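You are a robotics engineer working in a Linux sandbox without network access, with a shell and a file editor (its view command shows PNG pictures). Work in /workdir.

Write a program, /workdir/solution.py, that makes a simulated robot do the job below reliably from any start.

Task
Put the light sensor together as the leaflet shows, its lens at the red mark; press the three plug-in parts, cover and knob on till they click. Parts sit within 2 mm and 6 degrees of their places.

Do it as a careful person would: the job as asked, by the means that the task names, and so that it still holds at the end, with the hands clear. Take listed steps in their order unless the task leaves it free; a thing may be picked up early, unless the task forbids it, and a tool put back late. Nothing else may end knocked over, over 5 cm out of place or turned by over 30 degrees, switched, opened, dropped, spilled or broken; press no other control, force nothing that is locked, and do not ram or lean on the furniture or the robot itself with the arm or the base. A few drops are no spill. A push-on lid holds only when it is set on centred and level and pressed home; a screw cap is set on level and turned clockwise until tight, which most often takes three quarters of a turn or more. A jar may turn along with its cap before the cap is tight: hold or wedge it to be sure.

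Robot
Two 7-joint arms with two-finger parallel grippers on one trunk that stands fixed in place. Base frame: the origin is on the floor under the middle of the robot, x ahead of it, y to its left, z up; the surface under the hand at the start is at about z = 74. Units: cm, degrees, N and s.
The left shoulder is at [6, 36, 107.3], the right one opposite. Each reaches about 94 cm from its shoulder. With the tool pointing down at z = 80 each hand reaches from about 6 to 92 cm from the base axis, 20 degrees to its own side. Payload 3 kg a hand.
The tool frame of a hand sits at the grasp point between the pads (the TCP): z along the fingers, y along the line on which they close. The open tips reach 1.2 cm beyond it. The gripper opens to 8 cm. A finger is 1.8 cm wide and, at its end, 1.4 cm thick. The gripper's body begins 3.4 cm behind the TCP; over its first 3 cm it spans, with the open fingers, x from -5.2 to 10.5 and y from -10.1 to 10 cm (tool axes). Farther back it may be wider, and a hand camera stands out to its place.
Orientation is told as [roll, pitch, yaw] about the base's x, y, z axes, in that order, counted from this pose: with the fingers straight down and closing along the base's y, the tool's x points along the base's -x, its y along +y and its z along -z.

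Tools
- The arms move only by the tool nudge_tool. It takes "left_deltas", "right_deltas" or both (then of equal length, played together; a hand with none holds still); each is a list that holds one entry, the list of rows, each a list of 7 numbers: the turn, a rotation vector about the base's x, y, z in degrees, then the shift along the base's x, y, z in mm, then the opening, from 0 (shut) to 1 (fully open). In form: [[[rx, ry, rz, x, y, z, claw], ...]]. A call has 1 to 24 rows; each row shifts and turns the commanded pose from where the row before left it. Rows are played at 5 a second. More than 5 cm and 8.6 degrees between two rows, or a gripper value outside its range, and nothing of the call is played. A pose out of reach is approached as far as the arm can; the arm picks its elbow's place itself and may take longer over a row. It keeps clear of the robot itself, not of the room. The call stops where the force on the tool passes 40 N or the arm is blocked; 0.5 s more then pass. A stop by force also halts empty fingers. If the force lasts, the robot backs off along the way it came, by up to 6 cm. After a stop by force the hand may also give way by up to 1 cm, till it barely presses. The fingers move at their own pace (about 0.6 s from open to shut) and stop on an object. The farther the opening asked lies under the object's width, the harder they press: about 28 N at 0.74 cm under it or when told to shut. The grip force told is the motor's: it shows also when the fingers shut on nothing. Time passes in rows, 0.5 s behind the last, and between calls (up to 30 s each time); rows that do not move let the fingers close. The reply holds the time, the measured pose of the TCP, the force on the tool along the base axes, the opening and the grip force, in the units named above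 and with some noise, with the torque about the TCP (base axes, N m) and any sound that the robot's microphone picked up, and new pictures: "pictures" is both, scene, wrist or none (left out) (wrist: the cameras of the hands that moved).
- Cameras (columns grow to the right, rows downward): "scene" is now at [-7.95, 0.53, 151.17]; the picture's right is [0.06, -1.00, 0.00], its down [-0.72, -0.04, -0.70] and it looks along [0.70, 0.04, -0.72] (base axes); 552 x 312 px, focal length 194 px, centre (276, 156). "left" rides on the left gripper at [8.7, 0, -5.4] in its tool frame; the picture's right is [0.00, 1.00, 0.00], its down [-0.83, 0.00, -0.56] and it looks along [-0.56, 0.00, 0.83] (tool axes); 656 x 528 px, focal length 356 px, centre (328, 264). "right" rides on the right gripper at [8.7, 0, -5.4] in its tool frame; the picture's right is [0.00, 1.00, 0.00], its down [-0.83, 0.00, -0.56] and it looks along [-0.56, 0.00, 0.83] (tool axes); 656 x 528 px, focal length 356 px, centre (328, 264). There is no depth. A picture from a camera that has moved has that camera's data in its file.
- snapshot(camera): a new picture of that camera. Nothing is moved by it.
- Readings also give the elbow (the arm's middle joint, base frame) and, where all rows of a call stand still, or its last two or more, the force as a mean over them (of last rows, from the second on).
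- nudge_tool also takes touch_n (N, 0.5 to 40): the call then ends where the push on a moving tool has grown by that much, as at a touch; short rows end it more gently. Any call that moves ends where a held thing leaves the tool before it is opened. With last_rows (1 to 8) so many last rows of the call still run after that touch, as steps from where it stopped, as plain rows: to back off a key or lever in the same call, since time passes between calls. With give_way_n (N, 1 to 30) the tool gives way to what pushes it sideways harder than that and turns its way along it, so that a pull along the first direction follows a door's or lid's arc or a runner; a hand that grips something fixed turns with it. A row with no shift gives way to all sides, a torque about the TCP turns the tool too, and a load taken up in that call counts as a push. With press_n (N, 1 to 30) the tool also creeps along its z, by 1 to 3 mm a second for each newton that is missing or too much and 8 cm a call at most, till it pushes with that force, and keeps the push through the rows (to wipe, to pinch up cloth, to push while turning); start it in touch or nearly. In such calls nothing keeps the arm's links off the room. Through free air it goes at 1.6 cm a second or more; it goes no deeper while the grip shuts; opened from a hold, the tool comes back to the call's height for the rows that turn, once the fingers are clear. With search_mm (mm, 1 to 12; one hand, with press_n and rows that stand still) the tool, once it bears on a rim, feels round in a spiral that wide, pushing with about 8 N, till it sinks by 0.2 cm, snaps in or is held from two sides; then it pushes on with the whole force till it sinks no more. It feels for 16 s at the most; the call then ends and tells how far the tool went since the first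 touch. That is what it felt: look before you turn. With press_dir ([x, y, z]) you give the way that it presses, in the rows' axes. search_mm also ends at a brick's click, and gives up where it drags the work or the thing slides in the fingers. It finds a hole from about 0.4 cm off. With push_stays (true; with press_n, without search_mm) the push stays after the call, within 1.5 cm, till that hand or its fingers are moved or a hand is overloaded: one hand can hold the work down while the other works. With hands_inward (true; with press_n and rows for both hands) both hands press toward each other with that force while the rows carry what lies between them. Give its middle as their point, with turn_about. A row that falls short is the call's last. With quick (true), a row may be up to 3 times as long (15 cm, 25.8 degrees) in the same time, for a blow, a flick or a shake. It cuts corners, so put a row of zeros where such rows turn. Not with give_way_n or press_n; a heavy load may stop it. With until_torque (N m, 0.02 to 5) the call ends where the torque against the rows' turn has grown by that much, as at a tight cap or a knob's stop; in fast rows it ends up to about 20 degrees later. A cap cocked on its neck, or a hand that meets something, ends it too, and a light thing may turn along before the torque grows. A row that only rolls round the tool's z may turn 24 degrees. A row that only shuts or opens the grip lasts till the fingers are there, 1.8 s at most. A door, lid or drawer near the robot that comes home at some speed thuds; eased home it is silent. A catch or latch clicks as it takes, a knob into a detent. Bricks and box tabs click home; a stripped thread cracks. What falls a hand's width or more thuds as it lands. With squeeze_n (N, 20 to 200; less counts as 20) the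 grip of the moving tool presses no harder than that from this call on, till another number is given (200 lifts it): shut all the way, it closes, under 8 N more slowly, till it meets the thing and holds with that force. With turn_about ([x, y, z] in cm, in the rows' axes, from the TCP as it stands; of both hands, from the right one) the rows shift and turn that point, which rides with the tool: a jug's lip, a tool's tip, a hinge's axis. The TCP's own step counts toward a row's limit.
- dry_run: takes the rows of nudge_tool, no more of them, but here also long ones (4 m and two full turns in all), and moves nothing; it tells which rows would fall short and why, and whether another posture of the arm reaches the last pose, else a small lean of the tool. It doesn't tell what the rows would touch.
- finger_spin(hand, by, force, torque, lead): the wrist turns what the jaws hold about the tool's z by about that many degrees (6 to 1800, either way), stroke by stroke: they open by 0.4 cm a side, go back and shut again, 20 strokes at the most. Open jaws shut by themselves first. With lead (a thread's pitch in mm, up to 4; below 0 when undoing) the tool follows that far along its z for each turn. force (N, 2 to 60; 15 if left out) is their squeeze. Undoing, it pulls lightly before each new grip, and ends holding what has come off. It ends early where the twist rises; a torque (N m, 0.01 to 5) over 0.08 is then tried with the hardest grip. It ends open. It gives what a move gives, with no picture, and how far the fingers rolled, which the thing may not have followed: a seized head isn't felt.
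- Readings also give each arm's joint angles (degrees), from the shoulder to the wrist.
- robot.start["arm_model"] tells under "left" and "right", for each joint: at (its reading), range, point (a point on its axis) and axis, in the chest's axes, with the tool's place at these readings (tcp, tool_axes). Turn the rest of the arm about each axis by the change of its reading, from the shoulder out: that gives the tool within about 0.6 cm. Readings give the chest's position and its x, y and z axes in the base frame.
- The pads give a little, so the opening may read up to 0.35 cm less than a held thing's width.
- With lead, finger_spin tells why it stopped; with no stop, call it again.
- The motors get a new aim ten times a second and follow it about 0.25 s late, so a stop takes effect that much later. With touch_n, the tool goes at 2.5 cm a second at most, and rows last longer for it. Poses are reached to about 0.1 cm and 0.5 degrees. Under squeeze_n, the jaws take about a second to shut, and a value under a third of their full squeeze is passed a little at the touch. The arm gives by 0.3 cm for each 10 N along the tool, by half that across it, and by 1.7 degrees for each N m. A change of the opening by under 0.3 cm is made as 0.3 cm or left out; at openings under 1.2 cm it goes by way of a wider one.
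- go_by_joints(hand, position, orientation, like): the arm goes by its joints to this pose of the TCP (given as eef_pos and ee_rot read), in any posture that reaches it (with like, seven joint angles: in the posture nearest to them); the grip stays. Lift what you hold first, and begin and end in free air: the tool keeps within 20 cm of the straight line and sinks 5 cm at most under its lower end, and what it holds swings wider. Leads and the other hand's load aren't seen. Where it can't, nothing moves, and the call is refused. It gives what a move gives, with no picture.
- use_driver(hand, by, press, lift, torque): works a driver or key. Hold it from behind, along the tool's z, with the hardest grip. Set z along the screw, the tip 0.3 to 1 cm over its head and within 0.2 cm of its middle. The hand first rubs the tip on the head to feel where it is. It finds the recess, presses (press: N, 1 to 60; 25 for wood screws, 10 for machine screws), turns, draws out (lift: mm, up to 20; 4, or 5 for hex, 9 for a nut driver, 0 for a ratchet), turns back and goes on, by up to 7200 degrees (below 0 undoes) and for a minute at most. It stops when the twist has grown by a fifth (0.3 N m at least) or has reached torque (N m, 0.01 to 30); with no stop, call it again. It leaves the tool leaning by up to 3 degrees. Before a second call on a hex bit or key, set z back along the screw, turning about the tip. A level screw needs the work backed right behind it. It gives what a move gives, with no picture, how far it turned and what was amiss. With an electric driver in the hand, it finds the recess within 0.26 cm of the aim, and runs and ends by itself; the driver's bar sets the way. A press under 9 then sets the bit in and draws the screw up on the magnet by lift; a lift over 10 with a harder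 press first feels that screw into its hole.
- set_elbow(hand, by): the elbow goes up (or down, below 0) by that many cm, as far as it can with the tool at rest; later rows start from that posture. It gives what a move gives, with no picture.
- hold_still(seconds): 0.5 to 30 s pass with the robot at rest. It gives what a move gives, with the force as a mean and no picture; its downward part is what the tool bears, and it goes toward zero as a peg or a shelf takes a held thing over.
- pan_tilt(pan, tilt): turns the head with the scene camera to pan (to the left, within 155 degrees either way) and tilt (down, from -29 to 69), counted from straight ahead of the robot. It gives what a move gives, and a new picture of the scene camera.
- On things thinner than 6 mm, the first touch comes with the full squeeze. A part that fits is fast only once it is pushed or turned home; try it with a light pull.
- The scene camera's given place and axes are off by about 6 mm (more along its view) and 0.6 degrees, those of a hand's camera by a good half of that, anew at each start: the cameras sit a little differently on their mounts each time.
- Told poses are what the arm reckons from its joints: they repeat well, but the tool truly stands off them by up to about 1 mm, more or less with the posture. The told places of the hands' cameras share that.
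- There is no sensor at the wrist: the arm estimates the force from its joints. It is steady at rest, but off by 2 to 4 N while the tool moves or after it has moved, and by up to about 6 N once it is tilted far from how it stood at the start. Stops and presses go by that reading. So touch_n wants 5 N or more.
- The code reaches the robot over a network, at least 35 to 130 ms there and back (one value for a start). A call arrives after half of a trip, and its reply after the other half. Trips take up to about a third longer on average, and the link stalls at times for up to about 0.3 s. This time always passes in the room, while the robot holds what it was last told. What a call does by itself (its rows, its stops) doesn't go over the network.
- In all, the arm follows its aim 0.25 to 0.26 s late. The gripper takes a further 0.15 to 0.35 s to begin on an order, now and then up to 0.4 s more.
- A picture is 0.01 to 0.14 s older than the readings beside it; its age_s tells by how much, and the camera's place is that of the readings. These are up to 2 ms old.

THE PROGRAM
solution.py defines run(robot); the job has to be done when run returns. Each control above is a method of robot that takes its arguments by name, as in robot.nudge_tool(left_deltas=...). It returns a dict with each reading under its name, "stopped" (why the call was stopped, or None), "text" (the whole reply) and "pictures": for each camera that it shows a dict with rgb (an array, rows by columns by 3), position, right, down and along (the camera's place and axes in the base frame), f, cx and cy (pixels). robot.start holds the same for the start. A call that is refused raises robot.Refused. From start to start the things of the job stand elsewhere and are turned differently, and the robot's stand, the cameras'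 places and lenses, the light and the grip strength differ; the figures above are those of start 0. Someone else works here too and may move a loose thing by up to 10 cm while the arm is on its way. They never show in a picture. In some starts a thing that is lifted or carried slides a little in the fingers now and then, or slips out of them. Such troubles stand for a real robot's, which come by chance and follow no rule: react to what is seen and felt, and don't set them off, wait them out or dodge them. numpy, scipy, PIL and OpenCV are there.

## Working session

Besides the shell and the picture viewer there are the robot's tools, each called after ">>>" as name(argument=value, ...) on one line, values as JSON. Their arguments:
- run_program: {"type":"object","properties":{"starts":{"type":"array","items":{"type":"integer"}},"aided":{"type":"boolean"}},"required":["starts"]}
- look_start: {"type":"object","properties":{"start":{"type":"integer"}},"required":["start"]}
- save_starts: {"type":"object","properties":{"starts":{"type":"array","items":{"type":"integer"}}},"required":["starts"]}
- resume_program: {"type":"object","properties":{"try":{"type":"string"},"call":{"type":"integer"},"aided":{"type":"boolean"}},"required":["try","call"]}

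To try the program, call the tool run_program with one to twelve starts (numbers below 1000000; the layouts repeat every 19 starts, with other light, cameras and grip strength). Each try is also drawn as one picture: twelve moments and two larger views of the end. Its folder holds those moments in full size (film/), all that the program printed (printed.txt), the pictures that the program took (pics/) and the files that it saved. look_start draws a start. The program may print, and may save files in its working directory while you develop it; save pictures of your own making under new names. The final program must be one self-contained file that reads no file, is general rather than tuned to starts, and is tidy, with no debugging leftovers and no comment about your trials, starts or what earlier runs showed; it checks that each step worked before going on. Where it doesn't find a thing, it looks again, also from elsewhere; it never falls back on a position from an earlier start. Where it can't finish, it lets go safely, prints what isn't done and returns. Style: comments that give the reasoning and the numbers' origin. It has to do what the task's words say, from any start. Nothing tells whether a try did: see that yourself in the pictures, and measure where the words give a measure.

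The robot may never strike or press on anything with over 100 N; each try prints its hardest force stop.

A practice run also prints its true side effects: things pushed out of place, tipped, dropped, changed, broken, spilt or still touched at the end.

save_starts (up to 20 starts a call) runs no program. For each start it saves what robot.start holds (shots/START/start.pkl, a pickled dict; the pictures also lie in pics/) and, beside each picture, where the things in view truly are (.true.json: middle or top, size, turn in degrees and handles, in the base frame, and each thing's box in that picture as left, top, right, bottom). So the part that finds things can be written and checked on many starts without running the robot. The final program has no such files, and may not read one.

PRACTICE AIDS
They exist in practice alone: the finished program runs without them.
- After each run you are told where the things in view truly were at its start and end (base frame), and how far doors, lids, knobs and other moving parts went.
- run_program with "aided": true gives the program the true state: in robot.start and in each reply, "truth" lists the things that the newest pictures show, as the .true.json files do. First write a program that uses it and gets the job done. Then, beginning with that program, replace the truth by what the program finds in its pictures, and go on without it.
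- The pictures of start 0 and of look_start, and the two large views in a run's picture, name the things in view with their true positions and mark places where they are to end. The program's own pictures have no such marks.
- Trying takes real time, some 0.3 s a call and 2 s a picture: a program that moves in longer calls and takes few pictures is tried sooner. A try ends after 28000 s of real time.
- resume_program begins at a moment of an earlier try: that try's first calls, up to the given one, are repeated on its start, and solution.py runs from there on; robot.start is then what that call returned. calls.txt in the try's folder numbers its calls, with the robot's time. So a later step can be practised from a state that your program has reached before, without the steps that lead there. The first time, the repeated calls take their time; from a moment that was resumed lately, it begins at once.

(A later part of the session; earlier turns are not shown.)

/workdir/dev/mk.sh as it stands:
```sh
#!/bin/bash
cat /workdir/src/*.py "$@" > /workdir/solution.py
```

```bash
cd /workdir; cat src/46_plan.py src/25_hand.py; sed -n 1,107p src/20_shapes.py
```

```text
# --------------------------------------------------------------------------
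# Planning: which hand takes a part how, and whether the other hand has to
# take it over before it can go into its seat
# --------------------------------------------------------------------------

# Ever tighter ways for the fingers: the gap beside the part, the margin from other things, and what that costs.
SQUEEZES = ((0.5, 0.3, 0), (0.35, 0.15, 0.15), (0.22, 0.1, 0.4), (0.15, 0.05, 0.9))
MOST_TILT = 52        # degrees; beyond this the wrist comes down on the table
PALM_MARGIN = 0.75    # the palm's points lie about twice this far apart
APPROACH = 3.5        # cm that the fingers come in along themselves; the palm begins that far back
HANDOVER_GAP, HANDOVER_COST, FAILURE_COST = 0.35, 0.6, 0.7


def other_hand(hand):
    return HANDS[1 - HANDS.index(hand)]


def side_of(hand):
    return Y if hand == "left" else -Y


def tilts(tools):
    return np.degrees(np.arccos(np.clip(-tools[..., 2, 2], -1, 1)))


class Route(NamedTuple):
    cost: float
    hand: str                   # takes the part from where it lies, or holds it already
    grasp: np.void
    final: np.void = None       # the grasp that seats it: the same hand's, or with a meeting the other's
    meeting: np.ndarray = None  # where the part is when it changes hands


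class Room:
    """The free room among some bodies: coarse over the whole table, fine about one spot."""

    def __init__(self, kit, bodies, spot=None):
        self.kit = kit
        self.coarse = Relief(bodies, kit.table, kit.tray[:3, 3], 50, 0.25)
        self.fine = None if spot is None else Relief(bodies, kit.table, spot, 11, 0.05)

    def palm_lift(self, tools):
        return self.coarse.lift(carried(tools, PALM_SKIN), PALM_MARGIN) + 0.3

    def finger_lift(self, tools, widths, gap, margin):
        return self.fine.lift(carried(tools, finger_points(widths, gap)), margin)

    def hand_lift(self, tools, opening, load=None):
        """For moves through the air, where the coarse map will do; `load` are points that ride with the tool."""
        points = [PALM_SKIN, finger_points([opening], 0, SWEEP_SKIN[::3])[0]] + ([] if load is None else [load])
        return self.coarse.lift(carried(tools, np.vstack(points).astype(np.float32)), 2 * PALM_MARGIN)


class Planner:
    def __init__(self, kit, arms):
        self.kit, self.arms = kit, arms
        self.failures = Counter()  # for the part in work: how often each (hand, way) went wrong

    def clearance(self, hand, joints):
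        """For each posture, the arm's distance from the leaflet, the table and the walls."""
        centres, radii = self.arms[hand].balls(joints)
        x, y, z = np.moveaxis(centres - self.kit.tray[:3, 3], -1, 0)
        leaflet = LEAFLET.distance(apply(inverse(self.kit.leaflet), centres.reshape(-1, 3))).reshape(x.shape)
        return (np.min([leaflet, z - 1, WALL_AHEAD - x, WALL_RIGHT + y], 0) - radii).min(1)

    def postures(self, hand, tools, now=None):
        """The best posture for each tool pose, and its cost."""
        joints, costs = self.arms[hand].postures(np.asarray(tools), now)
        clearance = self.clearance(hand, joints)
        costs = np.where(clearance > 0, costs + (1 - clearance / 6).clip(0) ** 2, np.inf).reshape(len(tools), -1)
        return joints.reshape(len(tools), -1, 7)[np.arange(len(tools)), costs.argmin(1)], costs.min(1)

    def with_arm(self, hand, grasps, tools):
        """The grasps that this arm reaches, with its cost added; one solution serves for each way of the tool."""
        if len(grasps):
            _, first, which = np.unique(tools[:, :3, :3].reshape(-1, 9).round(2) + 0.0, axis=0,
                                        return_index=True, return_inverse=True)
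            grasps = grasps.copy()
            joints, costs = self.postures(hand, tools[first])
            joints, reached = self.arms[hand].solve(shifted(backed(tools[first], APPROACH), 2 * Z), joints, 6, 0)
            reached &= self.clearance(hand, joints) > 0.7
            grasps["cost"] += np.where(reached, 0.3 * costs, np.inf)[which.ravel()]
            grasps["cost"] += [FAILURE_COST * self.failures[hand, way] for way in grasps["way"]]
        return grasps[np.isfinite(grasps["cost"])]

    def picks(self, name, place, grasps, bodies):
        """For each hand, the grasps by which it can take a part from its place, as deep as its neighbours allow."""
        room = Room(self.kit, bodies, apply(place, SHAPES[name].middle))
        grasps = grasps[tilts(place @ grasps["tool"]) < MOST_TILT]
        best = grasps.copy()
        best["cost"], todo = np.inf, np.arange(len(grasps))
        for gap, margin, penalty in SQUEEZES:
            todo = todo[best["cost"][todo] > grasps["cost"][todo] + penalty]
            tried = grasps[todo]
            for _ in range(2):  # backing off along a leaning tool brings other things under it
                tools = place @ tried["tool"]
                lift = room.finger_lift(tools, tried["width"], gap, margin)
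                back = np.maximum(lift + 0.06, 0) / -tools[:, 2, 2]
                tried["tool"], tried["short"] = backed(tried["tool"], back), tried["short"] + back
            tried["gap"] = gap
            tried["cost"] = np.where(lift < 0.02, grip_cost(name, tried)[0] + penalty, np.inf)
            better = tried["cost"] < best["cost"][todo]
            best[todo[better]] = tried[better]
        _, first = np.unique(best["tool"][:, :3].reshape(-1, 12).round(2) + 0.0, axis=0, return_index=True)
        best = either_way_round(cheapest(best[first], 40))
        tools = place @ best["tool"]
        best["cost"] += 0.4 * (tilts(tools) / 45) ** 2
        best = best[room.palm_lift(tools) < 0]
        return {hand: self.with_arm(hand, best, place @ best["tool"]) for hand in HANDS}

    def finals(self, name, grasps, room, leeway):
        """Of the grasps, those that leave room at the seat, for each way round that the part may go in."""
        twins = TWINS[name][::max(1, len(TWINS[name]) // 12)]
        seats = np.array([self.kit.seat(name) @ pose(axes=twin) for twin in twins])
        grasps = grasps[tilts(seats[0] @ grasps["tool"]) < MOST_TILT]
        # The push that seats it should pass through the pads, or the part turns between them.
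        lever = np.linalg.norm(grip_cost(name, grasps)[1][:, :2], axis=1)
        grasps["cost"] += (0.3 if name in PANELS else 2) * lever ** 2
        grasps["cost"] += 0.6 * (tilts(seats[0] @ grasps["tool"]) / 45) ** 2
        # A panel may be let go well above its seat, since its slots guide it; the others only when all but in.
        early, rate = (1.6, 0.1) if name in PANELS else (0.25, 3)
        found = []
        for twin, seat in enumerate(seats):
            tried, tools = grasps.copy(), seat @ grasps["tool"]
            extra, palm = np.full(len(grasps), np.inf), room.palm_lift(tools)
            for gap, margin, penalty in SQUEEZES[1:]:
                short = np.maximum(palm, room.finger_lift(tools, grasps["width"], gap, margin))
                cost = np.where(short <= early + leeway, penalty + rate * (short + 0.15).clip(0), np.inf)
                better = cost < extra
                extra[better], tried["gap"][better], tried["short"][better] = cost[better], gap, short[better].clip(0)
            tried["cost"], tried["twin"] = tried["cost"] + extra, twin * len(TWINS[name]) // len(seats)
            found.append(tried[np.isfinite(extra)])
        return np.concatenate(found)

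    def seat_tools(self, name, finals):
        twins = np.array([pose(axes=twin) for twin in TWINS[name]])
        return self.kit.seat(name) @ twins[finals["twin"]] @ finals["tool"]

    def route(self, name, holds, bodies):
        """The cheapest way to the seat from `holds`: for each hand, the grasps that it can have the part by.

        A pick never comes out just as planned. So a part in the hand gets some leeway and a wider
        choice of second grasps, or a route near the limits would be lost each time that it is begun."""
        leeway, choice = (0.25, 400) if self.kit.held else (0, 25)
        room, routes = Room(self.kit, bodies, self.kit.seat(name)[:3, 3]), []
        for hand, grasps in holds.items():
            finals = self.finals(name, cheapest(grasps, 12), room, leeway)
            finals = finals[np.argsort(finals["cost"])[:400]]
            finals = self.with_arm(hand, finals, self.seat_tools(name, finals))
            if len(finals):
                final = finals[finals["cost"].argmin()]
                grasp = grasps[(grasps["tool"] == final["tool"]).all((1, 2))][0]
                routes.append(Route(final["cost"], hand, grasp, final))
        if not routes or min(route.cost for route in routes) > HANDOVER_COST + 0.8:
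            finals = all_grasps(name)
            # The second hand is free to choose, so it takes the part steeply and over its middle.
            finals = finals[tilts(self.kit.seat(name) @ finals["tool"]) < 35]
            lever = np.linalg.norm(grip_cost(name, finals)[1][:, :2], axis=1)
            finals = finals[lever < 0.15 + np.abs(finals["clamp"][:, 1, 3])]
            finals = self.finals(name, either_way_round(finals), room, leeway)
            for hand, grasps in holds.items():
                takes = self.with_arm(other_hand(hand), finals, self.seat_tools(name, finals))
                takes = takes[np.argsort(takes["cost"])]
                takes = takes[np.sort(np.unique(takes["tool"].reshape(-1, 16), axis=0, return_index=True)[1])]
                bound = min([route.cost for route in routes] + [9])
                routes += self.handovers(hand, grasps, cheapest(takes, choice), room, bound)
        return min(routes, key=lambda route: route.cost, default=None)

    def handovers(self, hand, gives, takes, room, bound):
        """Routes cheaper than `bound` on which the other hand's fingers find room beside this hand's."""
        i, j = np.nonzero(gives["tool"][:, :3, 2] @ takes["tool"][:, :3, 2].T < 0.3)  # else the palms meet
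        costs = gives["cost"][i] + takes["cost"][j] + HANDOVER_COST
        order, routes, meetings = np.argsort(costs), [], {}
        for chunk in np.array_split(order, len(order) // 3000 + 1):
            chunk = chunk[costs[chunk] < bound - 0.2]
            for points in (SWEEP_SKIN[:8], SWEEP_SKIN):
                give, take = gives[i[chunk]], takes[j[chunk]]
                apart = fingers_apart(give, take, points)
                chunk, apart = chunk[apart > 0.09], apart[apart > 0.09]
            totals = costs[chunk] + 0.06 / (apart - 0.04)
            for total, k in sorted(zip(totals, chunk)):
                give, take = gives[i[k]], takes[j[k]]
                if total < bound - 0.1 and len(meetings) < 60:
                    if (give["way"], take["way"]) not in meetings:
                        meetings[give["way"], take["way"]] = self.meeting(hand, give, take, room)
                    cost, place = meetings[give["way"], take["way"]]
                    if total + cost < bound:
                        bound = total + cost
                        routes.append(Route(bound, hand, give, take, place))
        return routes

    def meeting(self, hand, give, take, room):
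        """The cost and place of a change of hands: low over the table before the kit, each arm on its own side."""
        tools = np.array([give["tool"], take["tool"]])
        for one, two in ((0, 1), (1, 0)):
            points = np.vstack([PALM_SKIN, finger_points([(give, take)[one]["width"]], HANDOVER_GAP)[0]])
            if PALM.distance(apply(inverse(tools[two]) @ tools[one], points)).min() < 0.6:
                return np.inf, None
        across = unit(tools[0, :3, 2] - tools[1, :3, 2])
        aligned = Rotation.align_vectors([-side_of(hand)], [across])[0].as_matrix()
        spot = self.kit.tray[:3, 3] - (TRAY_HALF[0] + 5, 0, TRAY_THICKNESS)
        places = np.array([pose(spot, turn(Z, yaw) @ turn(X, roll) @ turn(Y, pitch) @ aligned)
                           for yaw, roll in ((0, 0), (-30, 0), (30, 0), (0, -20), (0, 20))
                           for pitch in range(0, 360, 30)])
        lifts = np.maximum(*(room.hand_lift(places @ tool, 8) for tool in tools)) + 2
        places[:, 2, 3] += lifts
        places = places[np.argsort(lifts)[:24]]
        costs, balls = 0.02 * np.sort(lifts)[:24], []
        for arm, tool in zip((hand, other_hand(hand)), tools):
            joints, cost = self.postures(arm, places @ tool)
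            costs += 0.3 * cost
            balls.append(self.arms[arm].balls(joints))
        (ours, radii), (theirs, _) = balls
        gaps = np.linalg.norm(ours[:, :, None] - theirs[:, None], axis=-1) - radii - radii[:, None]
        costs[gaps.min((1, 2)) < 1] = np.inf
        return costs.min(), places[costs.argmin()]


def fingers_apart(gives, takes, points):
    """For each pair of grasps, the least distance between the two hands' fingers."""
    if not len(gives):
        return np.zeros(0)
    theirs = carried(np.linalg.inv(takes["tool"]) @ gives["tool"], finger_points(gives["width"], HANDOVER_GAP, points))
    return finger_distance(theirs, takes["width"], HANDOVER_GAP)


# The hand in its tool's axes, from the task's figures and from pictures of it.
DOWN = np.diag([-1.0, 1.0, -1.0])  # the tool's axes at roll, pitch, yaw = 0
CAMERA = pose((8.66, 0, -5.34), np.column_stack([Y, unit(np.array([-0.827, 0, -0.562])),
                                                 unit(np.array([-0.562, 0, 0.827]))]))
TIP, PAD_BACK, PAD_HALF = 1.2, -0.61, 0.88  # where a pad ends and begins along z; half its width


def finger_solids():
    """One finger, with y counted outward from its pad's face."""
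    def piece(levels, stuff):
        return Solid([(s * half, y, z) for z, half, *faces in levels for s in SIGNS for y in faces], stuff)
    return [piece([(TIP, 0.6, 0, 1.4), (0.97, PAD_HALF, 0, 1.45), (PAD_BACK, PAD_HALF, 0, 1.45)], "dark"),
            piece([(PAD_BACK, 0.93, 0.8, 1.55), (-1.7, 1.0, 1.4, 2.25), (-3.4, 1.05, 1.4, 2.6)], "grey")]


FINGER = Shape(finger_solids(), 0.2)
PALM = Shape([box(2.1, 10.3, (-12, -3.4), "grey"), box((-5.25, -2), 1.8, (-9, -4.5), "dark"),
              box((-7.5, 0), 7.5, (-16, -10.5), "grey"), rod(Z, (0, 0, 0), [(4.5, -20), (4.5, -10)], "grey", 12),
              box((2, 7), 0.6, (-10, -6.5), "dark"), box((7, 10.5), 1.4, (-8, -4.3), "dark")], 3)
# The lines on a finger that its own camera sees sharply, each from one end to the other.
FINGER_LINES = np.array([[(0.93, 0.15, -0.576), (0.93, 0.85, -0.576)], [(0.93, 0.94, -0.576), (0.893, 0.956, 0.97)],
                         [(0.893, 0.15, 0.97), (0.893, 1.45, 0.97)], [(0.93, 1.433, -0.576), (0.893, 1.449, 0.97)],
                         [(-0.85, 0.1, -0.576), (-0.85, 0.82, -0.576)], [(0.93, 0.82, -0.576), (-0.85, 0.82, -0.576)]])


def finger_poses(opening):
    return [pose(Y * opening / 2), pose(-Y * opening / 2, turn(Z, 180))]


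def told_tool(reading, hand):
    axes = Rotation.from_euler("xyz", reading[hand + "_ee_rot"], degrees=True).as_matrix()
    return pose(reading[hand + "_eef_pos"], axes @ DOWN)


# --------------------------------------------------------------------------
# The kit. Sizes are in cm, measured by fitting these solids to close-up
# pictures from several sides. Every thing has the axes that it has in the
# finished sensor: x across, y along it toward the red mark, z up from its
# underside. So each seat is a plain shift from the base.
# --------------------------------------------------------------------------

TABLE_HEIGHT = 74.0  # as the task gives it; pictures then put it right
TRAY_HALF, TRAY_THICKNESS, LEAFLET_HALF = (11.0, 25.0), 0.8, 21.0
PINS = ((-1.625, 3.7), (1.625, -2.2))
SOCKETS = {"relay": (2.48, 0.54, 0.79), "fuse": (-1.55, 0.79, 0.19), "plug": (-3.3, 0.84, 0.39)}  # y, half sizes
SIGNS = (-1, 1)
SLAB = stack([(11.01, 25.03, -TRAY_THICKNESS), (11.01, 25.03, -0.11), (10.75, 24.77, 0)], "tray")


def tray_solids():
    """The kit board with the nest of the base and the holders that the parts came in."""
    solids = [SLAB] + frame(0, 0, 2.68, 5.575, 0.775, (0, 0.75), "grey")
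    for y, (_, half_x, half_y) in zip((-10.5, -15.8, -21.1), SOCKETS.values()):
        solids += frame(4.5, y, half_x + 0.03, half_y + 0.03, 0.275, (0, 0.46), "grey")
    for x, side in itertools.product((-4.0, 4.5), SIGNS):
        solids += [box((x + side * inner, x + side * 2.29), y, (0, 1.395), "grey")
                   for inner, y in ((1.42, (19.84, 20.28)), (2.01, (20.28, 20.72)), (1.42, (20.72, 21.16)))]
    return solids + [box((2.73, 6.28), (y - 0.27, y + 0.27), (0, 0.75), "grey") for y in (9.78, 15.24)]


def base_solids():
    """Floor, red mark, low walls, ledges for the board, slotted posts and two pins."""
    solids = [box(2.6, 5.5, (0, 0.25), "grey"), box(1.1, (3.0, 4.4), (0.25, 0.265), "red")]
    for s in SIGNS:
        solids += [box((s * 2.31, s * 2.6), 5.5, (0.25, 1.35), "grey"),
                   box((s * 1.86, s * 2.31), 4.0, (0.25, 0.79), "grey")]
        solids += [box((s * inner, s * 2.245), (t * y0, t * y1), (0.25, 3.77), "grey") for t in SIGNS
                   for inner, y0, y1 in ((1.615, 4.515, 4.81), (2.0, 4.81, 5.2), (1.615, 5.2, 5.5))]
    return solids + [rod(Z, (x, y, 0), [(0.2, 0.25), (0.2, 1.2), (0.12, 1.45)], "grey", 12) for x, y in PINS]


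def board_solids():
    """The circuit board: trimmer with its shaft, three sockets, two holes for the pins."""
    solids = [box(2.2, 4.3, (0, 0.16), "board"), box(0.7, 0.7, (0.16, 2.36), "blue", 0.06),
              rod(Z, (0, 0, 0), [(0.3, 2.36), (0.3, 4.05), (0.2, 4.2)], "metal", 16)]
    for y, half_x, half_y in SOCKETS.values():
        solids += frame(0, y, half_x, half_y, 0.18, (0.16, 0.76), "dark")
    return solids + [rod(Z, (x, y, 0), [(0.25, 0.1), (0.25, 0.175)], "hole", 12) for x, y in PINS]


def plug_in_solids(name, half_x, half_y, top, stuff, foot_stuff):
    """A rounded body on a chamfered foot, 0.04 smaller all round than its socket."""
    x, y = SOCKETS[name][1] - 0.04, SOCKETS[name][2] - 0.04
    return [box(half_x, half_y, (0.6, top), stuff, 0.07),
            stack([(x - 0.07, y - 0.07, 0), (x, y, 0.15), (x, y, 0.6)], foot_stuff)]


def panel_plate(stuff):
    return stack([(1.865, 0.075, 0), (1.942, 0.15, 0.085), (1.942, 0.15, 3.458)], stuff)


def cover_solids():
    """Lid with the hole for the shaft, and two walls, each with a label."""
    return ([box(2.6, 5.5, (2.42, 2.67), "blue"), rod(Z, (0, 0, 0), [(0.4, 2.6), (0.4, 2.685)], "hole")]
            + [box((s * 2.6, s * 2.615), 1.82, (0.53, 1.96), "white") for s in SIGNS]
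            + [box((s * 2.31, s * 2.6), 5.5, (0, 2.42), "blue") for s in SIGNS])


PANELS = ("lens panel", "socket panel")
BOSS = (0, 0, 1.805)  # where the lens and the connector stand on their plates: a little above the middle
UPSIDE_DOWN = pose(3.458 * Z, turn(Y, 180))  # a panel turned over within its own outline
SHAPES = {
    "tray": Shape(tray_solids(), 0.25),
    "base": Shape(base_solids(), 0.2),
    "board": Shape(board_solids()),
    "relay": Shape(plug_in_solids("relay", 0.74, 0.995, 2.3, "orange", "dark"), 0.1),
    "fuse": Shape(plug_in_solids("fuse", 0.95, 0.25, 1.9, "yellow", "metal"), 0.1),
    "plug": Shape(plug_in_solids("plug", 1.01, 0.55, 2.1, "green", "dark")
                  + [rod(Z, (x, 0, 0), [(0.17, 2.05), (0.17, 2.11)], "metal", 8)
                     for x in (-0.75, -0.25, 0.25, 0.75)], 0.1),
    "lens panel": Shape([panel_plate("red"), rod(Y, BOSS, [(1.12, 0.15), (1.12, 0.69), (1.06, 0.745)], "dark", 24),
                         rod(Y, BOSS, [(0.96, 0.745), (0.7, 0.84), (0.35, 0.9)], "red")], 0.12),
    "socket panel": Shape([panel_plate("slate"), rod(-Y, BOSS, [(0.917, 0.15), (0.917, 0.45)], "metal", 6, 30),
                           rod(-Y, BOSS, [(0.607, 0.45), (0.607, 1.45)], "metal", 16),
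                           rod(-Y, BOSS, [(0.452, 1.35), (0.452, 1.46)], "hole", 12)], 0.12),
    "cover": Shape(cover_solids(), 0.25),
    "knob": Shape([rod(Z, (0, 0, 0), [(0.81, 0), (0.81, 1.2), (0.74, 1.3)], "dark"),
                   rod(Z, (0, 0, 0), [(0.56, 1.3), (0.56, 1.315)], "white")], 0.1),
}
# The leaflet's card leans back from its foot. Only that foot is measured, so the card is taken wider than it is.
LEAFLET = Shape([Solid([(x, s * (LEAFLET_HALF + 4), z) for s in SIGNS
                        for x, z in ((-0.3, 0), (13.7, 26.5), (19.3, 26.5), (19.3, 0))], "print")], 5)
LEAFLET_FOOT = Shape([Solid([(x, s * 17, z) for s in SIGNS
                             for x, z in ((0, 0), (0.02, 0.05), (0.1, 0))], "print")], 0.5)
# Other things lie on the table well to the sides of the kit board; the hands stay above this guess at them.
BYSTANDERS = Shape([box(40, (s * 35, s * 70), (-1, 9), "print") for s in SIGNS], 20)
# The table stands in a corner: the walls are this far ahead of the kit board's middle and to its right.
# The right one is taken 5 cm nearer than it is, since the arm picks its elbow's place itself.
WALL_AHEAD, WALL_RIGHT = 40, 69
# A loose part may have been moved unseen, so what travels also stays above the height that those have.
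STRAYS = Shape([box(25, 35, (0, 2.2), "print")], 20)
# The leaflet's order, and where each part goes in the base's axes.
SEATS = {"board": (0, 0, 0.79), **{name: (0, y, 0.96) for name, (y, _, _) in SOCKETS.items()},
         "lens panel": (0, 5.005, 0.25), "socket panel": (0, -5.005, 0.25), "cover": (0, 0, 1.39), "knob": (0, 0, 4.2)}
# How far above its seat a part first meets what guides it in.
ENTRY = {"board": 0.7, **dict.fromkeys(SOCKETS, 0.6), **dict.fromkeys(PANELS, 3.52), "cover": 2.4, "knob": 0.8}
# The turns that leave a part looking and fitting the same.
TWIN_STEPS = {"relay": 180, "fuse": 180, "plug": 180, "cover": 180, "knob": 15}
TWINS = {name: [turn(Z, yaw) for yaw in range(0, 360, TWIN_STEPS.get(name, 360))] for name in SHAPES}
```

```bash
cd /workdir; dev/mk.sh dev/tail.py
```

```text
(no output)
```

>>> run_program(starts=[71,68,76,77,78,79,80,81,82,83,84], aided=true)

```text
start 71: the program ran to its end; ended at 1204 s after 727 calls; force stops 0; side effects: none; picture: runs/021_start71/film.png
truly, at the start (base frame, cm): lens panel middle [70.4, -2.2, 75.2], turned -140.0 degrees; socket panel middle [65.1, 13.8, 75.7], turned 23.0 degrees; circuit board middle [72.7, 14.5, 77.3], turned 174.0 degrees; relay middle [74.8, -11.9, 75.5], turned -142.0 degrees; blade fuse middle [69.6, -13.7, 75.1], turned -164.0 degrees; terminal plug middle [73.0, -15.5, 75.3], turned -79.0 degrees; sensor cover middle [59.6, -21.9, 76.1], turned -176.0 degrees; trimmer knob middle [69.7, 6.9, 75.4], turned 101.0 degrees; sensor base middle [64.0, -1.0, 76.7], turned -90.0 degrees; sensor kit board middle [64.0, -1.0, 75.1], turned -90.0 degrees; grey t-shirt middle [60.7, 46.7, 78.4], its own corners (two of the hem, then the upper outer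 ends) [[61.6, 37.3, 74.4], [58.8, 47.8, 74.2], [73.6, 38.7, 75.2], [54.7, 39.8, 74.1]], the middle of its top edge [63.9, 57.8, 74.4], 12% lying open; yellow cloth middle [56.6, -47.9, 75.7], its own corners [[66.7, -45.4, 74.8], [64.6, -53.4, 74.1], [51.4, -51.5, 74.1], [51.7, -37.9, 74.1]], 29% lying open
truly, at the end (base frame, cm): socket panel middle [64.0, -6.6, 76.8], turned -90.0 degrees; sensor cover middle [64.1, -1.0, 77.6], turned -90.0 degrees; trimmer knob middle [64.0, -1.0, 79.7], turned 141.0 degrees; grey t-shirt middle [60.7, 46.7, 78.4], its own corners (two of the hem, then the upper outer ends) [[61.6, 37.3, 74.4], [58.8, 47.8, 74.2], [73.6, 38.7, 75.2], [54.7, 39.8, 74.1]], the middle of its top edge [63.9, 57.8, 74.4], 12% lying open; yellow cloth middle [56.6, -47.9, 75.7], its own corners [[66.7, -45.4, 74.8], [64.6, -53.4, 74.1], [51.4, -51.5, 74.1], [51.7, -37.9, 74.1]], 29% lying open; folded grey t-shirt middle [45.3, 73.1, 76.9], turned -89.0 degrees; folded grey t-shirt middle [45.9, 73.8, 75.0], turned -91.0 degrees
727 calls 0 troubles 8 seated

start 68: the program ran to its end; ended at 1290 s after 754 calls; force stops 0; side effects: none; picture: runs/021_start68/film.png
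truly, at the start (base frame, cm): lens panel middle [74.3, 16.7, 75.2], turned 7.0 degrees; socket panel middle [78.1, 14.4, 75.7], turned -2.0 degrees; circuit board middle [65.3, 12.1, 76.9], turned -161.0 degrees; relay middle [74.2, 3.1, 75.5], turned -21.0 degrees; blade fuse middle [78.5, -22.8, 75.1], turned 37.0 degrees; terminal plug middle [78.3, -2.7, 75.3], turned 2.0 degrees; sensor cover middle [64.3, -21.2, 76.1], turned -103.0 degrees; trimmer knob middle [78.4, -14.1, 75.4], turned -177.0 degrees; yellow cloth middle [61.6, -47.9, 75.7], its own corners [[71.7, -45.4, 74.8], [69.6, -53.4, 74.1], [56.4, -51.5, 74.1], [56.7, -37.9, 74.1]], 29% lying open; grey t-shirt middle [65.7, 46.7, 78.4], its own corners (two of the hem, then the upper outer ends) [[66.6, 37.3, 74.4], [63.8, 47.8, 74.2], [78.6, 38.7, 75.2], [59.7, 39.8, 74.1]], the middle of its top edge [68.9, 57.8, 74.4], 12% lying open; sensor base middle [69.0, -1.0, 76.7], turned -90.0 degrees; sensor kit board middle [69.0, -1.0, 75.1], turned -90.0 degrees
truly, at the end (base frame, cm): socket panel middle [69.1, -6.6, 76.8], turned -90.0 degrees; sensor cover middle [69.1, -0.9, 77.6], turned -90.0 degrees; grey t-shirt middle [65.7, 46.7, 78.4], its own corners (two of the hem, then the upper outer ends) [[66.6, 37.3, 74.4], [63.8, 47.8, 74.2], [78.6, 38.7, 75.2], [59.7, 39.8, 74.1]], the middle of its top edge [68.9, 57.8, 74.4], 12% lying open; yellow cloth middle [61.6, -47.9, 75.7], its own corners [[71.7, -45.4, 74.8], [69.6, -53.4, 74.1], [56.4, -51.5, 74.1], [56.7, -37.9, 74.1]], 29% lying open; folded grey t-shirt middle [50.3, 73.1, 76.9], turned -89.0 degrees; folded grey t-shirt middle [50.9, 73.8, 75.0], turned -91.0 degrees
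754 calls 2 troubles 8 seated

start 76: the program ran to its end; ended at 1110 s after 656 calls; force stops 0; side effects: none; picture: runs/021_start76/film.png
truly, at the start (base frame, cm): lens panel middle [79.0, -3.2, 75.2], turned 179.0 degrees; socket panel middle [69.7, 17.8, 75.7], turned -12.0 degrees; circuit board middle [73.5, 11.5, 77.7], turned -90.0 degrees; relay middle [76.1, 3.7, 75.5], turned 68.0 degrees; blade fuse middle [79.0, -8.7, 75.1], turned -117.0 degrees; terminal plug middle [73.9, -14.6, 75.3], turned -165.0 degrees; sensor cover middle [64.5, -16.0, 76.1], turned -88.0 degrees; trimmer knob middle [80.9, -13.6, 74.6], turned 179.0 degrees; grey t-shirt middle [65.7, 46.7, 78.4], its own corners (two of the hem, then the upper outer ends) [[66.6, 37.3, 74.4], [63.8, 47.7, 74.2], [78.6, 38.6, 75.2], [59.8, 39.8, 74.1]], the middle of its top edge [69.0, 57.7, 74.4], 12% lying open; yellow cloth middle [61.6, -48.0, 75.7], its own corners [[71.7, -45.4, 74.8], [69.6, -53.5, 74.1], [56.4, -51.5, 74.1], [56.7, -37.9, 74.1]], 29% lying open; sensor base middle [69.0, -1.0, 76.7], turned -90.0 degrees; sensor kit board middle [69.0, -1.0, 75.1], turned -90.0 degrees
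truly, at the end (base frame, cm): socket panel middle [69.1, -6.6, 76.8], turned -90.0 degrees; circuit board middle [69.1, -1.0, 77.7], turned -90.0 degrees; relay middle [69.1, 1.4, 77.0], turned 90.0 degrees; blade fuse middle [69.1, -2.6, 76.8], turned -91.0 degrees; terminal plug middle [69.1, -4.3, 76.9], turned -90.0 degrees; sensor cover middle [69.1, -1.0, 77.6], turned -90.0 degrees; trimmer knob middle [69.1, -1.0, 79.7], turned -104.0 degrees; grey t-shirt middle [65.7, 46.7, 78.4], its own corners (two of the hem, then the upper outer ends) [[66.6, 37.3, 74.4], [63.8, 47.7, 74.2], [78.6, 38.6, 75.2], [59.8, 39.8, 74.1]], the middle of its top edge [69.0, 57.7, 74.4], 12% lying open; yellow cloth middle [61.6, -48.0, 75.7], its own corners [[71.7, -45.4, 74.8], [69.6, -53.5, 74.1], [56.4, -51.5, 74.1], [56.7, -37.9, 74.1]], 29% lying open; folded grey t-shirt middle [50.4, 73.1, 76.9], turned -89.0 degrees; folded grey t-shirt middle [50.9, 73.7, 75.0], turned -91.0 degrees
656 calls 0 troubles 8 seated

start 77: the program ran to its end; ended at 1016 s after 608 calls; force stops 0; side effects: none; picture: runs/021_start77/film.png
truly, at the start (base frame, cm): lens panel middle [66.5, 16.0, 75.2], turned 148.0 degrees; socket panel middle [77.6, 8.8, 75.7], turned 161.0 degrees; circuit board middle [73.5, 11.5, 77.7], turned -90.0 degrees; relay middle [68.0, 7.2, 75.5], turned 0.0 degrees; blade fuse middle [76.7, -20.7, 75.1], turned -38.0 degrees; terminal plug middle [63.9, 9.5, 75.3], turned -25.0 degrees; sensor cover middle [78.1, -3.4, 76.1], turned -96.0 degrees; trimmer knob middle [69.8, -9.5, 75.4], turned -12.0 degrees; yellow cloth middle [61.6, -48.0, 75.7], its own corners [[71.7, -45.4, 74.8], [69.6, -53.5, 74.1], [56.4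, -51.5, 74.1], [56.7, -37.9, 74.1]], 29% lying open; sensor base middle [69.0, -1.0, 76.7], turned -90.0 degrees; sensor kit board middle [69.0, -1.0, 75.1], turned -90.0 degrees; grey t-shirt middle [65.7, 46.7, 78.4], its own corners (two of the hem, then the upper outer ends) [[66.6, 37.3, 74.4], [63.8, 47.7, 74.2], [78.6, 38.6, 75.2], [59.8, 39.8, 74.1]], the middle of its top edge [69.0, 57.7, 74.4], 12% lying open
truly, at the end (base frame, cm): lens panel middle [69.1, 4.3, 76.8], turned -90.0 degrees; socket panel middle [69.1, -6.6, 76.8], turned -90.0 degrees; circuit board middle [69.0, -1.0, 77.7], turned -90.0 degrees; relay middle [69.0, 1.4, 77.0], turned 90.0 degrees; blade fuse middle [69.0, -2.6, 76.8], turned -90.0 degrees; terminal plug middle [69.0, -4.3, 76.9], turned -90.0 degrees; sensor cover middle [69.1, -1.0, 77.6], turned -90.0 degrees; trimmer knob middle [69.0, -1.0, 79.7], turned -42.0 degrees; grey t-shirt middle [65.7, 46.7, 78.4], its own corners (two of the hem, then the upper outer ends) [[66.6, 37.3, 74.4], [63.8, 47.7, 74.2], [78.6, 38.6, 75.2], [59.8, 39.8, 74.1]], the middle of its top edge [69.0, 57.7, 74.4], 12% lying open; yellow cloth middle [61.6, -48.0, 75.7], its own corners [[71.7, -45.4, 74.8], [69.6, -53.5, 74.1], [56.4, -51.5, 74.1], [56.7, -37.9, 74.1]], 29% lying open; folded grey t-shirt middle [50.4, 73.1, 76.9], turned -89.0 degrees; folded grey t-shirt middle [50.9, 73.7, 75.0], turned -91.0 degrees
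608 calls 0 troubles 8 seated

start 78: the program ran to its end; ended at 1578 s after 941 calls; force stops 0; side effects: none; picture: runs/021_start78/film.png
truly, at the start (base frame, cm): lens panel middle [63.5, 10.9, 75.2], turned -175.0 degrees; socket panel middle [59.9, 18.1, 75.7], turned 104.0 degrees; circuit board middle [74.5, 18.5, 76.9], turned -88.0 degrees; relay middle [74.3, 6.5, 75.5], turned -165.0 degrees; blade fuse middle [65.4, -10.5, 75.1], turned -102.0 degrees; terminal plug middle [69.1, -14.6, 75.3], turned -120.0 degrees; sensor cover middle [59.5, -16.0, 76.1], turned -88.0 degrees; trimmer knob middle [74.4, -14.4, 75.4], turned -57.0 degrees; grey t-shirt middle [60.7, 46.7, 78.4], its own corners (two of the hem, then the upper outer ends) [[61.6, 37.3, 74.4], [58.8, 47.8, 74.2], [73.6, 38.7, 75.2], [54.7, 39.8, 74.1]], the middle of its top edge [63.9, 57.8, 74.4], 12% lying open; sensor base middle [64.0, -1.0, 76.7], turned -90.0 degrees; sensor kit board middle [64.0, -1.0, 75.1], turned -90.0 degrees; yellow cloth middle [56.6, -47.9, 75.7], its own corners [[66.7, -45.4, 74.8], [64.6, -53.4, 74.1], [51.4, -51.5, 74.1], [51.7, -37.9, 74.1]], 29% lying open; sensor leaflet middle [89.8, -0.5, 87.3], turned -94.0 degrees
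truly, at the end (base frame, cm): lens panel middle [64.0, 4.4, 76.8], turned -90.0 degrees; circuit board middle [64.0, -0.9, 77.7], turned -90.0 degrees; sensor cover middle [64.1, -0.9, 77.6], turned -90.0 degrees; grey t-shirt middle [60.7, 46.7, 78.4], its own corners (two of the hem, then the upper outer ends) [[61.6, 37.3, 74.4], [58.8, 47.8, 74.2], [73.6, 38.7, 75.2], [54.7, 39.8, 74.1]], the middle of its top edge [63.9, 57.8, 74.4], 12% lying open; yellow cloth middle [56.6, -47.9, 75.7], its own corners [[66.7, -45.4, 74.8], [64.6, -53.4, 74.1], [51.4, -51.5, 74.1], [51.7, -37.9, 74.1]], 29% lying open; folded grey t-shirt middle [45.3, 73.1, 76.9], turned -89.0 degrees; folded grey t-shirt middle [45.9, 73.8, 75.0], turned -91.0 degrees
941 calls 7 troubles 8 seated

start 79: the program ran to its end; ended at 1299 s after 741 calls; force stops 0; side effects: none; picture: runs/021_start79/film.png
truly, at the start (base frame, cm): lens panel middle [60.4, 24.9, 75.2], turned 141.0 degrees; socket panel middle [77.1, 9.4, 74.8], turned 136.0 degrees; circuit board middle [70.7, 23.1, 77.6], turned -143.0 degrees; relay middle [59.8, 20.7, 75.5], turned -1.0 degrees; blade fuse middle [77.1, 11.5, 74.3], turned 22.0 degrees; terminal plug middle [68.3, 0.9, 75.3], turned 169.0 degrees; sensor cover middle [59.5, -6.0, 76.1], turned -88.0 degrees; trimmer knob middle [69.4, 12.9, 75.4], turned 46.0 degrees; yellow cloth middle [56.6, -37.9, 75.7], its own corners [[66.7, -35.4, 74.8], [64.6, -43.4, 74.1], [51.4, -41.5, 74.1], [51.7, -27.9, 74.1]], 29% lying open; sensor base middle [64.0, 9.0, 76.7], turned -90.0 degrees; sensor kit board middle [64.0, 9.0, 75.1], turned -90.0 degrees
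truly, at the end (base frame, cm): socket panel middle [64.1, 3.3, 76.8], turned -90.0 degrees; sensor cover middle [64.1, 9.0, 77.6], turned -90.0 degrees; trimmer knob middle [64.1, 9.0, 79.7], turned -52.0 degrees; grey t-shirt middle [60.7, 56.7, 78.4], its own corners (two of the hem, then the upper outer ends) [[61.5, 47.3, 74.4], [58.8, 57.8, 74.2], [73.6, 48.7, 75.2], [54.7, 49.8, 74.1]], the middle of its top edge [63.9, 67.8, 74.4], 12% lying open; yellow cloth middle [56.6, -37.9, 75.7], its own corners [[66.7, -35.4, 74.8], [64.6, -43.4, 74.1], [51.4, -41.5, 74.1], [51.7, -27.9, 74.1]], 29% lying open; folded grey t-shirt middle [45.3, 83.1, 76.9], turned -89.0 degrees; folded grey t-shirt middle [45.9, 83.8, 75.0], turned -91.0 degrees
741 calls 2 troubles 8 seated

start 80: the program ran to its end; ended at 1186 s after 692 calls; force stops 0; side effects: none; picture: runs/021_start80/film.png
truly, at the start (base frame, cm): lens panel middle [68.6, 15.5, 75.7], turned 90.0 degrees; socket panel middle [62.0, 17.1, 75.6], turned 99.0 degrees; circuit board middle [74.6, 20.3, 76.9], turned 90.0 degrees; relay middle [74.5, -10.7, 75.5], turned -133.0 degrees; blade fuse middle [67.2, -9.0, 75.1], turned -100.0 degrees; terminal plug middle [73.0, 2.0, 75.3], turned 157.0 degrees; sensor cover middle [59.1, -22.4, 76.1], turned -125.0 degrees; trimmer knob middle [70.3, -12.6, 75.4], turned 139.0 degrees; grey t-shirt middle [60.7, 46.7, 78.4], its own corners (two of the hem, then the upper outer ends) [[61.6, 37.3, 74.4], [58.8, 47.8, 74.2], [73.6, 38.7, 75.2], [54.7, 39.8, 74.1]], the middle of its top edge [63.9, 57.8, 74.4], 12% lying open; yellow cloth middle [56.6, -47.9, 75.7], its own corners [[66.7, -45.4, 74.8], [64.6, -53.4, 74.1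], [51.4, -51.5, 74.1], [51.7, -37.9, 74.1]], 29% lying open; sensor base middle [64.0, -1.0, 76.7], turned -90.0 degrees; sensor kit board middle [64.0, -1.0, 75.1], turned -90.0 degrees
truly, at the end (base frame, cm): lens panel middle [64.0, 4.4, 76.8], turned -90.0 degrees; socket panel middle [64.0, -6.6, 76.8], turned -90.0 degrees; circuit board middle [64.1, -0.9, 77.7], turned -90.0 degrees; relay middle [64.1, 1.6, 77.0], turned 90.0 degrees; blade fuse middle [64.1, -2.4, 76.8], turned -90.0 degrees; terminal plug middle [64.1, -4.2, 76.9], turned -90.0 degrees; sensor cover middle [64.1, -0.9, 77.6], turned -90.0 degrees; trimmer knob middle [64.1, -0.9, 79.7], turned 140.0 degrees; grey t-shirt middle [60.7, 46.7, 78.4], its own corners (two of the hem, then the upper outer ends) [[61.6, 37.3, 74.4], [58.8, 47.8, 74.2], [73.6, 38.7, 75.2], [54.7, 39.8, 74.1]], the middle of its top edge [63.9, 57.8, 74.4], 12% lying open; yellow cloth middle [56.6, -47.9, 75.7], its own corners [[66.7, -45.4, 74.8], [64.6, -53.4, 74.1], [51.4, -51.5, 74.1], [51.7, -37.9, 74.1]], 29% lying open; folded grey t-shirt middle [45.3, 73.1, 76.9], turned -89.0 degrees; folded grey t-shirt middle [45.9, 73.8, 75.0], turned -91.0 degrees
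692 calls 0 troubles 8 seated

start 81: the program ran to its end; ended at 1151 s after 666 calls; force stops 0; side effects: none; picture: runs/021_start81/film.png
truly, at the start (base frame, cm): lens panel middle [73.5, 14.9, 76.5], turned -90.0 degrees; socket panel middle [65.0, 13.8, 76.5], turned -90.0 degrees; circuit board middle [75.4, 10.7, 77.5], turned -175.0 degrees; relay middle [82.0, -10.1, 75.1], turned 91.0 degrees; blade fuse middle [81.7, -16.1, 74.3], turned -149.0 degrees; terminal plug middle [76.8, -17.4, 75.3], turned -47.0 degrees; sensor cover middle [66.7, -27.2, 76.1], turned -111.0 degrees; trimmer knob middle [75.2, -5.1, 75.4], turned 171.0 degrees; sensor base middle [69.0, -6.0, 76.7], turned -90.0 degrees; sensor kit board middle [69.0, -6.0, 75.1], turned -90.0 degrees; grey t-shirt middle [65.7, 41.7, 78.4], its own corners (two of the hem, then the upper outer ends) [[66.6, 32.3, 74.4], [63.8, 42.8, 74.2], [78.6, 33.7, 75.2], [59.7, 34.8, 74.1]], the middle of its top edge [68.9, 52.8, 74.4], 12% lying open; yellow cloth middle [61.6, -52.9, 75.7], its own corners [[71.7, -50.4, 74.8], [69.7, -58.4, 74.1], [56.4, -56.5, 74.1], [56.7, -42.9, 74.1]], 29% lying open
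truly, at the end (base frame, cm): socket panel middle [69.1, -11.6, 76.8], turned -90.0 degrees; sensor cover middle [69.1, -5.9, 77.6], turned -90.0 degrees; grey t-shirt middle [65.7, 41.7, 78.4], its own corners (two of the hem, then the upper outer ends) [[66.6, 32.3, 74.4], [63.8, 42.8, 74.2], [78.6, 33.7, 75.2], [59.7, 34.8, 74.1]], the middle of its top edge [68.9, 52.8, 74.4], 12% lying open; yellow cloth middle [61.6, -52.9, 75.7], its own corners [[71.7, -50.4, 74.8], [69.7, -58.4, 74.1], [56.4, -56.5, 74.1], [56.7, -42.9, 74.1]], 29% lying open; folded grey t-shirt middle [50.3, 68.1, 76.9], turned -89.0 degrees; folded grey t-shirt middle [50.9, 68.8, 75.0], turned -91.0 degrees
666 calls 1 troubles 8 seated

start 82: the program ran to its end; ended at 1301 s after 737 calls; force stops 0; side effects: none; picture: runs/021_start82/film.png
truly, at the start (base frame, cm): lens panel middle [73.9, 16.1, 75.2], turned 176.0 degrees; socket panel middle [73.1, 1.3, 75.7], turned -74.0 degrees; circuit board middle [62.9, 11.7, 76.9], turned -55.0 degrees; relay middle [73.3, -17.0, 75.5], turned 155.0 degrees; blade fuse middle [76.3, -21.2, 74.3], turned -14.0 degrees; terminal plug middle [71.5, -7.2, 75.3], turned 159.0 degrees; sensor cover middle [61.4, -14.3, 76.1], turned -89.0 degrees; trimmer knob middle [76.5, 10.8, 74.8], turned -95.0 degrees; yellow cloth middle [56.6, -48.0, 75.7], its own corners [[66.7, -45.4, 74.8], [64.6, -53.5, 74.1], [51.4, -51.5, 74.1], [51.7, -37.9, 74.1]], 29% lying open; sensor base middle [64.0, -1.0, 76.7], turned -90.0 degrees; sensor kit board middle [64.0, -1.0, 75.1], turned -90.0 degrees; sensor leaflet middle [89.3, 2.1, 87.3], turned -89.0 degrees; grey t-shirt middle [60.7, 46.7, 78.4], its own corners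 (two of the hem, then the upper outer ends) [[61.6, 37.3, 74.4], [58.8, 47.7, 74.2], [73.6, 38.6, 75.2], [54.8, 39.8, 74.1]], the middle of its top edge [64.0, 57.7, 74.4], 12% lying open
truly, at the end (base frame, cm): socket panel middle [64.0, -6.7, 76.8], turned -90.0 degrees; sensor cover middle [64.1, -1.1, 77.6], turned -90.0 degrees; trimmer knob middle [64.1, -1.1, 79.7], turned -32.0 degrees; grey t-shirt middle [60.7, 46.7, 78.4], its own corners (two of the hem, then the upper outer ends) [[61.6, 37.3, 74.4], [58.8, 47.7, 74.2], [73.6, 38.6, 75.2], [54.8, 39.8, 74.1]], the middle of its top edge [64.0, 57.7, 74.4], 12% lying open; yellow cloth middle [56.6, -48.0, 75.7], its own corners [[66.7, -45.4, 74.8], [64.6, -53.5, 74.1], [51.4, -51.5, 74.1], [51.7, -37.9, 74.1]], 29% lying open; folded grey t-shirt middle [45.4, 73.1, 76.9], turned -89.0 degrees; folded grey t-shirt middle [45.9, 73.7, 75.0], turned -91.0 degrees
737 calls 1 troubles 8 seated

start 83: the program ran to its end; ended at 1302 s after 738 calls; force stops 0; side effects: none; picture: runs/021_start83/film.png
truly, at the start (base frame, cm): lens panel middle [65.2, 30.2, 76.5], turned 116.0 degrees; socket panel middle [60.6, 25.0, 75.7], turned -147.0 degrees; circuit board middle [68.5, 21.5, 77.7], turned -90.0 degrees; relay middle [74.5, -7.7, 75.5], turned -171.0 degrees; blade fuse middle [76.1, 12.6, 74.3], turned 26.0 degrees; terminal plug middle [71.5, 9.1, 75.3], turned -42.0 degrees; sensor cover middle [59.7, -8.9, 76.1], turned -130.0 degrees; trimmer knob middle [58.8, 0.1, 75.4], turned 143.0 degrees; grey t-shirt middle [60.7, 56.7, 78.4], its own corners (two of the hem, then the upper outer ends) [[61.5, 47.3, 74.4], [58.8, 57.8, 74.2], [73.6, 48.7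, 75.2], [54.7, 49.8, 74.1]], the middle of its top edge [63.9, 67.8, 74.4], 12% lying open; yellow cloth middle [56.6, -37.9, 75.7], its own corners [[66.7, -35.4, 74.8], [64.6, -43.4, 74.1], [51.4, -41.5, 74.1], [51.7, -27.9, 74.1]], 29% lying open; sensor leaflet middle [89.1, 2.3, 87.3], turned -90.0 degrees; sensor base middle [64.0, 9.0, 76.7], turned -90.0 degrees; sensor kit board middle [64.0, 9.0, 75.1], turned -90.0 degrees
truly, at the end (base frame, cm): sensor cover middle [64.1, 9.0, 77.6], turned -90.0 degrees; trimmer knob middle [64.0, 9.1, 79.7], turned 137.0 degrees; grey t-shirt middle [60.7, 56.7, 78.4], its own corners (two of the hem, then the upper outer ends) [[61.5, 47.3, 74.4], [58.8, 57.8, 74.2], [73.6, 48.7, 75.2], [54.7, 49.8, 74.1]], the middle of its top edge [63.9, 67.8, 74.4], 12% lying open; yellow cloth middle [56.6, -37.9, 75.7], its own corners [[66.7, -35.4, 74.8], [64.6, -43.4, 74.1], [51.4, -41.5, 74.1], [51.7, -27.9, 74.1]], 29% lying open; folded grey t-shirt middle [45.3, 83.1, 76.9], turned -89.0 degrees; folded grey t-shirt middle [45.9, 83.8, 75.0], turned -91.0 degrees
738 calls 0 troubles 8 seated

start 84: the program ran to its end; ended at 1093 s after 628 calls; force stops 0; side effects: none; picture: runs/021_start84/film.png
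truly, at the start (base frame, cm): lens panel middle [74.1, 14.8, 75.2], turned 172.0 degrees; socket panel middle [59.5, 14.9, 75.7], turned -103.0 degrees; circuit board middle [73.9, 5.5, 77.1], turned -72.0 degrees; relay middle [76.3, -5.0, 75.0], turned -81.0 degrees; blade fuse middle [71.1, -16.3, 75.1], turned 38.0 degrees; terminal plug middle [67.2, -19.7, 75.3], turned -46.0 degrees; sensor cover middle [60.8, -19.7, 76.1], turned 78.0 degrees; trimmer knob middle [71.2, -7.1, 75.4], turned -117.0 degrees; sensor base middle [64.0, -1.0, 76.7], turned -90.0 degrees; sensor kit board middle [64.0, -1.0, 75.1], turned -90.0 degrees; yellow cloth middle [56.6, -47.9, 75.7], its own corners [[66.7, -45.4, 74.8], [64.6, -53.4, 74.1], [51.4, -51.5, 74.1], [51.7, -37.9, 74.1]], 29% lying open; grey t-shirt middle [60.7, 46.7, 78.4], its own corners (two of the hem, then the upper outer ends) [[61.6, 37.3, 74.4], [58.8, 47.8, 74.2], [73.6, 38.7, 75.2], [54.7, 39.8, 74.1]], the middle of its top edge [63.9, 57.8, 74.4], 12% lying open
truly, at the end (base frame, cm): lens panel middle [64.1, 4.4, 76.8], turned -90.0 degrees; socket panel middle [64.1, -6.6, 76.8], turned -90.0 degrees; circuit board middle [64.1, -1.0, 77.7], turned -90.0 degrees; relay middle [64.1, 1.5, 77.0], turned 90.0 degrees; blade fuse middle [64.1, -2.5, 76.8], turned -91.0 degrees; terminal plug middle [64.1, -4.3, 76.9], turned -91.0 degrees; sensor cover middle [64.1, -0.9, 77.6], turned 90.0 degrees; trimmer knob middle [64.1, -1.0, 79.7], turned -78.0 degrees; grey t-shirt middle [60.7, 46.7, 78.4], its own corners (two of the hem, then the upper outer ends) [[61.6, 37.3, 74.4], [58.8, 47.8, 74.2], [73.6, 38.7, 75.2], [54.7, 39.8, 74.1]], the middle of its top edge [63.9, 57.8, 74.4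], 12% lying open; yellow cloth middle [56.6, -47.9, 75.7], its own corners [[66.7, -45.4, 74.8], [64.6, -53.4, 74.1], [51.4, -51.5, 74.1], [51.7, -37.9, 74.1]], 29% lying open; folded grey t-shirt middle [45.3, 73.1, 76.9], turned -89.0 degrees; folded grey t-shirt middle [45.9, 73.8, 75.0], turned -91.0 degrees
628 calls 0 troubles 8 seated
```

```bash
cd /workdir; cp dev/final_020.py solution.py; python dev/sm.py 021
```

```text
68 bo.71 | re.84 dhs | fu.74 hs | pl.74 dhs | le.77 h | so.74 h | co.85 s | kn.82 s
     301 plug: the right arm can't reach there
     311 plug: the right arm can't reach there
71 bo.53 | re.77 dhs | fu.69 dhs | pl.69 hs | le.68 hq | so.71 | co.82 s | kn.69 s
76 bo.49 | re.70 hs | fu.59 hps | pl.60 hs | le.60 h | so.64 | co.72 s | kn.79 s
77 bo.67 | re.70 hs | fu.74 hs | pl.73 hs | le.62 h | so.69 | co.71 s | kn.79 s
78 bo.59 | re.64 dhs | fu.59 hhdhdhhs | pl.65 hhdhsq | le.59 hh | so.70 | co.64 s | kn.65 s
     259 fuse: the left hand doesn't see the fuse
     276 fuse: the left hand doesn't see the fuse
     313 fuse: the fuse has slid in the left hand
     369 fuse: the left hand doesn't see the fuse
     474 plug: the left hand doesn't see the plug
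     491 plug: the left hand doesn't see the plug
79 bo.50 | re.74 hs | fu.63 dhs | pl.63 hhs | le.61 h | so.62 hq | co.74 s | kn.76 0.12,0.00,0 s
     329 plug: stopped in row 16 (left hand): the held thing left the tool
     340 plug: the plug isn't where it was thought to be
80 bo.60 | re.65 dhs | fu.70 hs | pl.68 hs | le.58 | so.62 dh | co.68 s | kn.70 0.16,0.01,1 s
81 bo.56 | re.81 hs | fu.69 dhs | pl.70 hs | le.67 | so.64 h | co.79 s | kn.78 s
     479 socket panel: stopped in row 5 (right hand): the held thing left the tool
82 bo.60 | re.80 hqs | fu.73 hs | pl.74 hs | le.71 h | so.72 dh | co.84 s | kn.81 hs
     494 socket panel: the left hand fell short of its aim
83 bo.63 q | re.81 dhs | fu.75 hs | pl.73 hs | le.70 | so.67 | co.81 s | kn.79 0.11,-0.00,0 s
84 bo.56 | re.80 dhs | fu.68 hs | pl.70 hs | le.70 h | so.64 | co.81 s | kn.79 s
```

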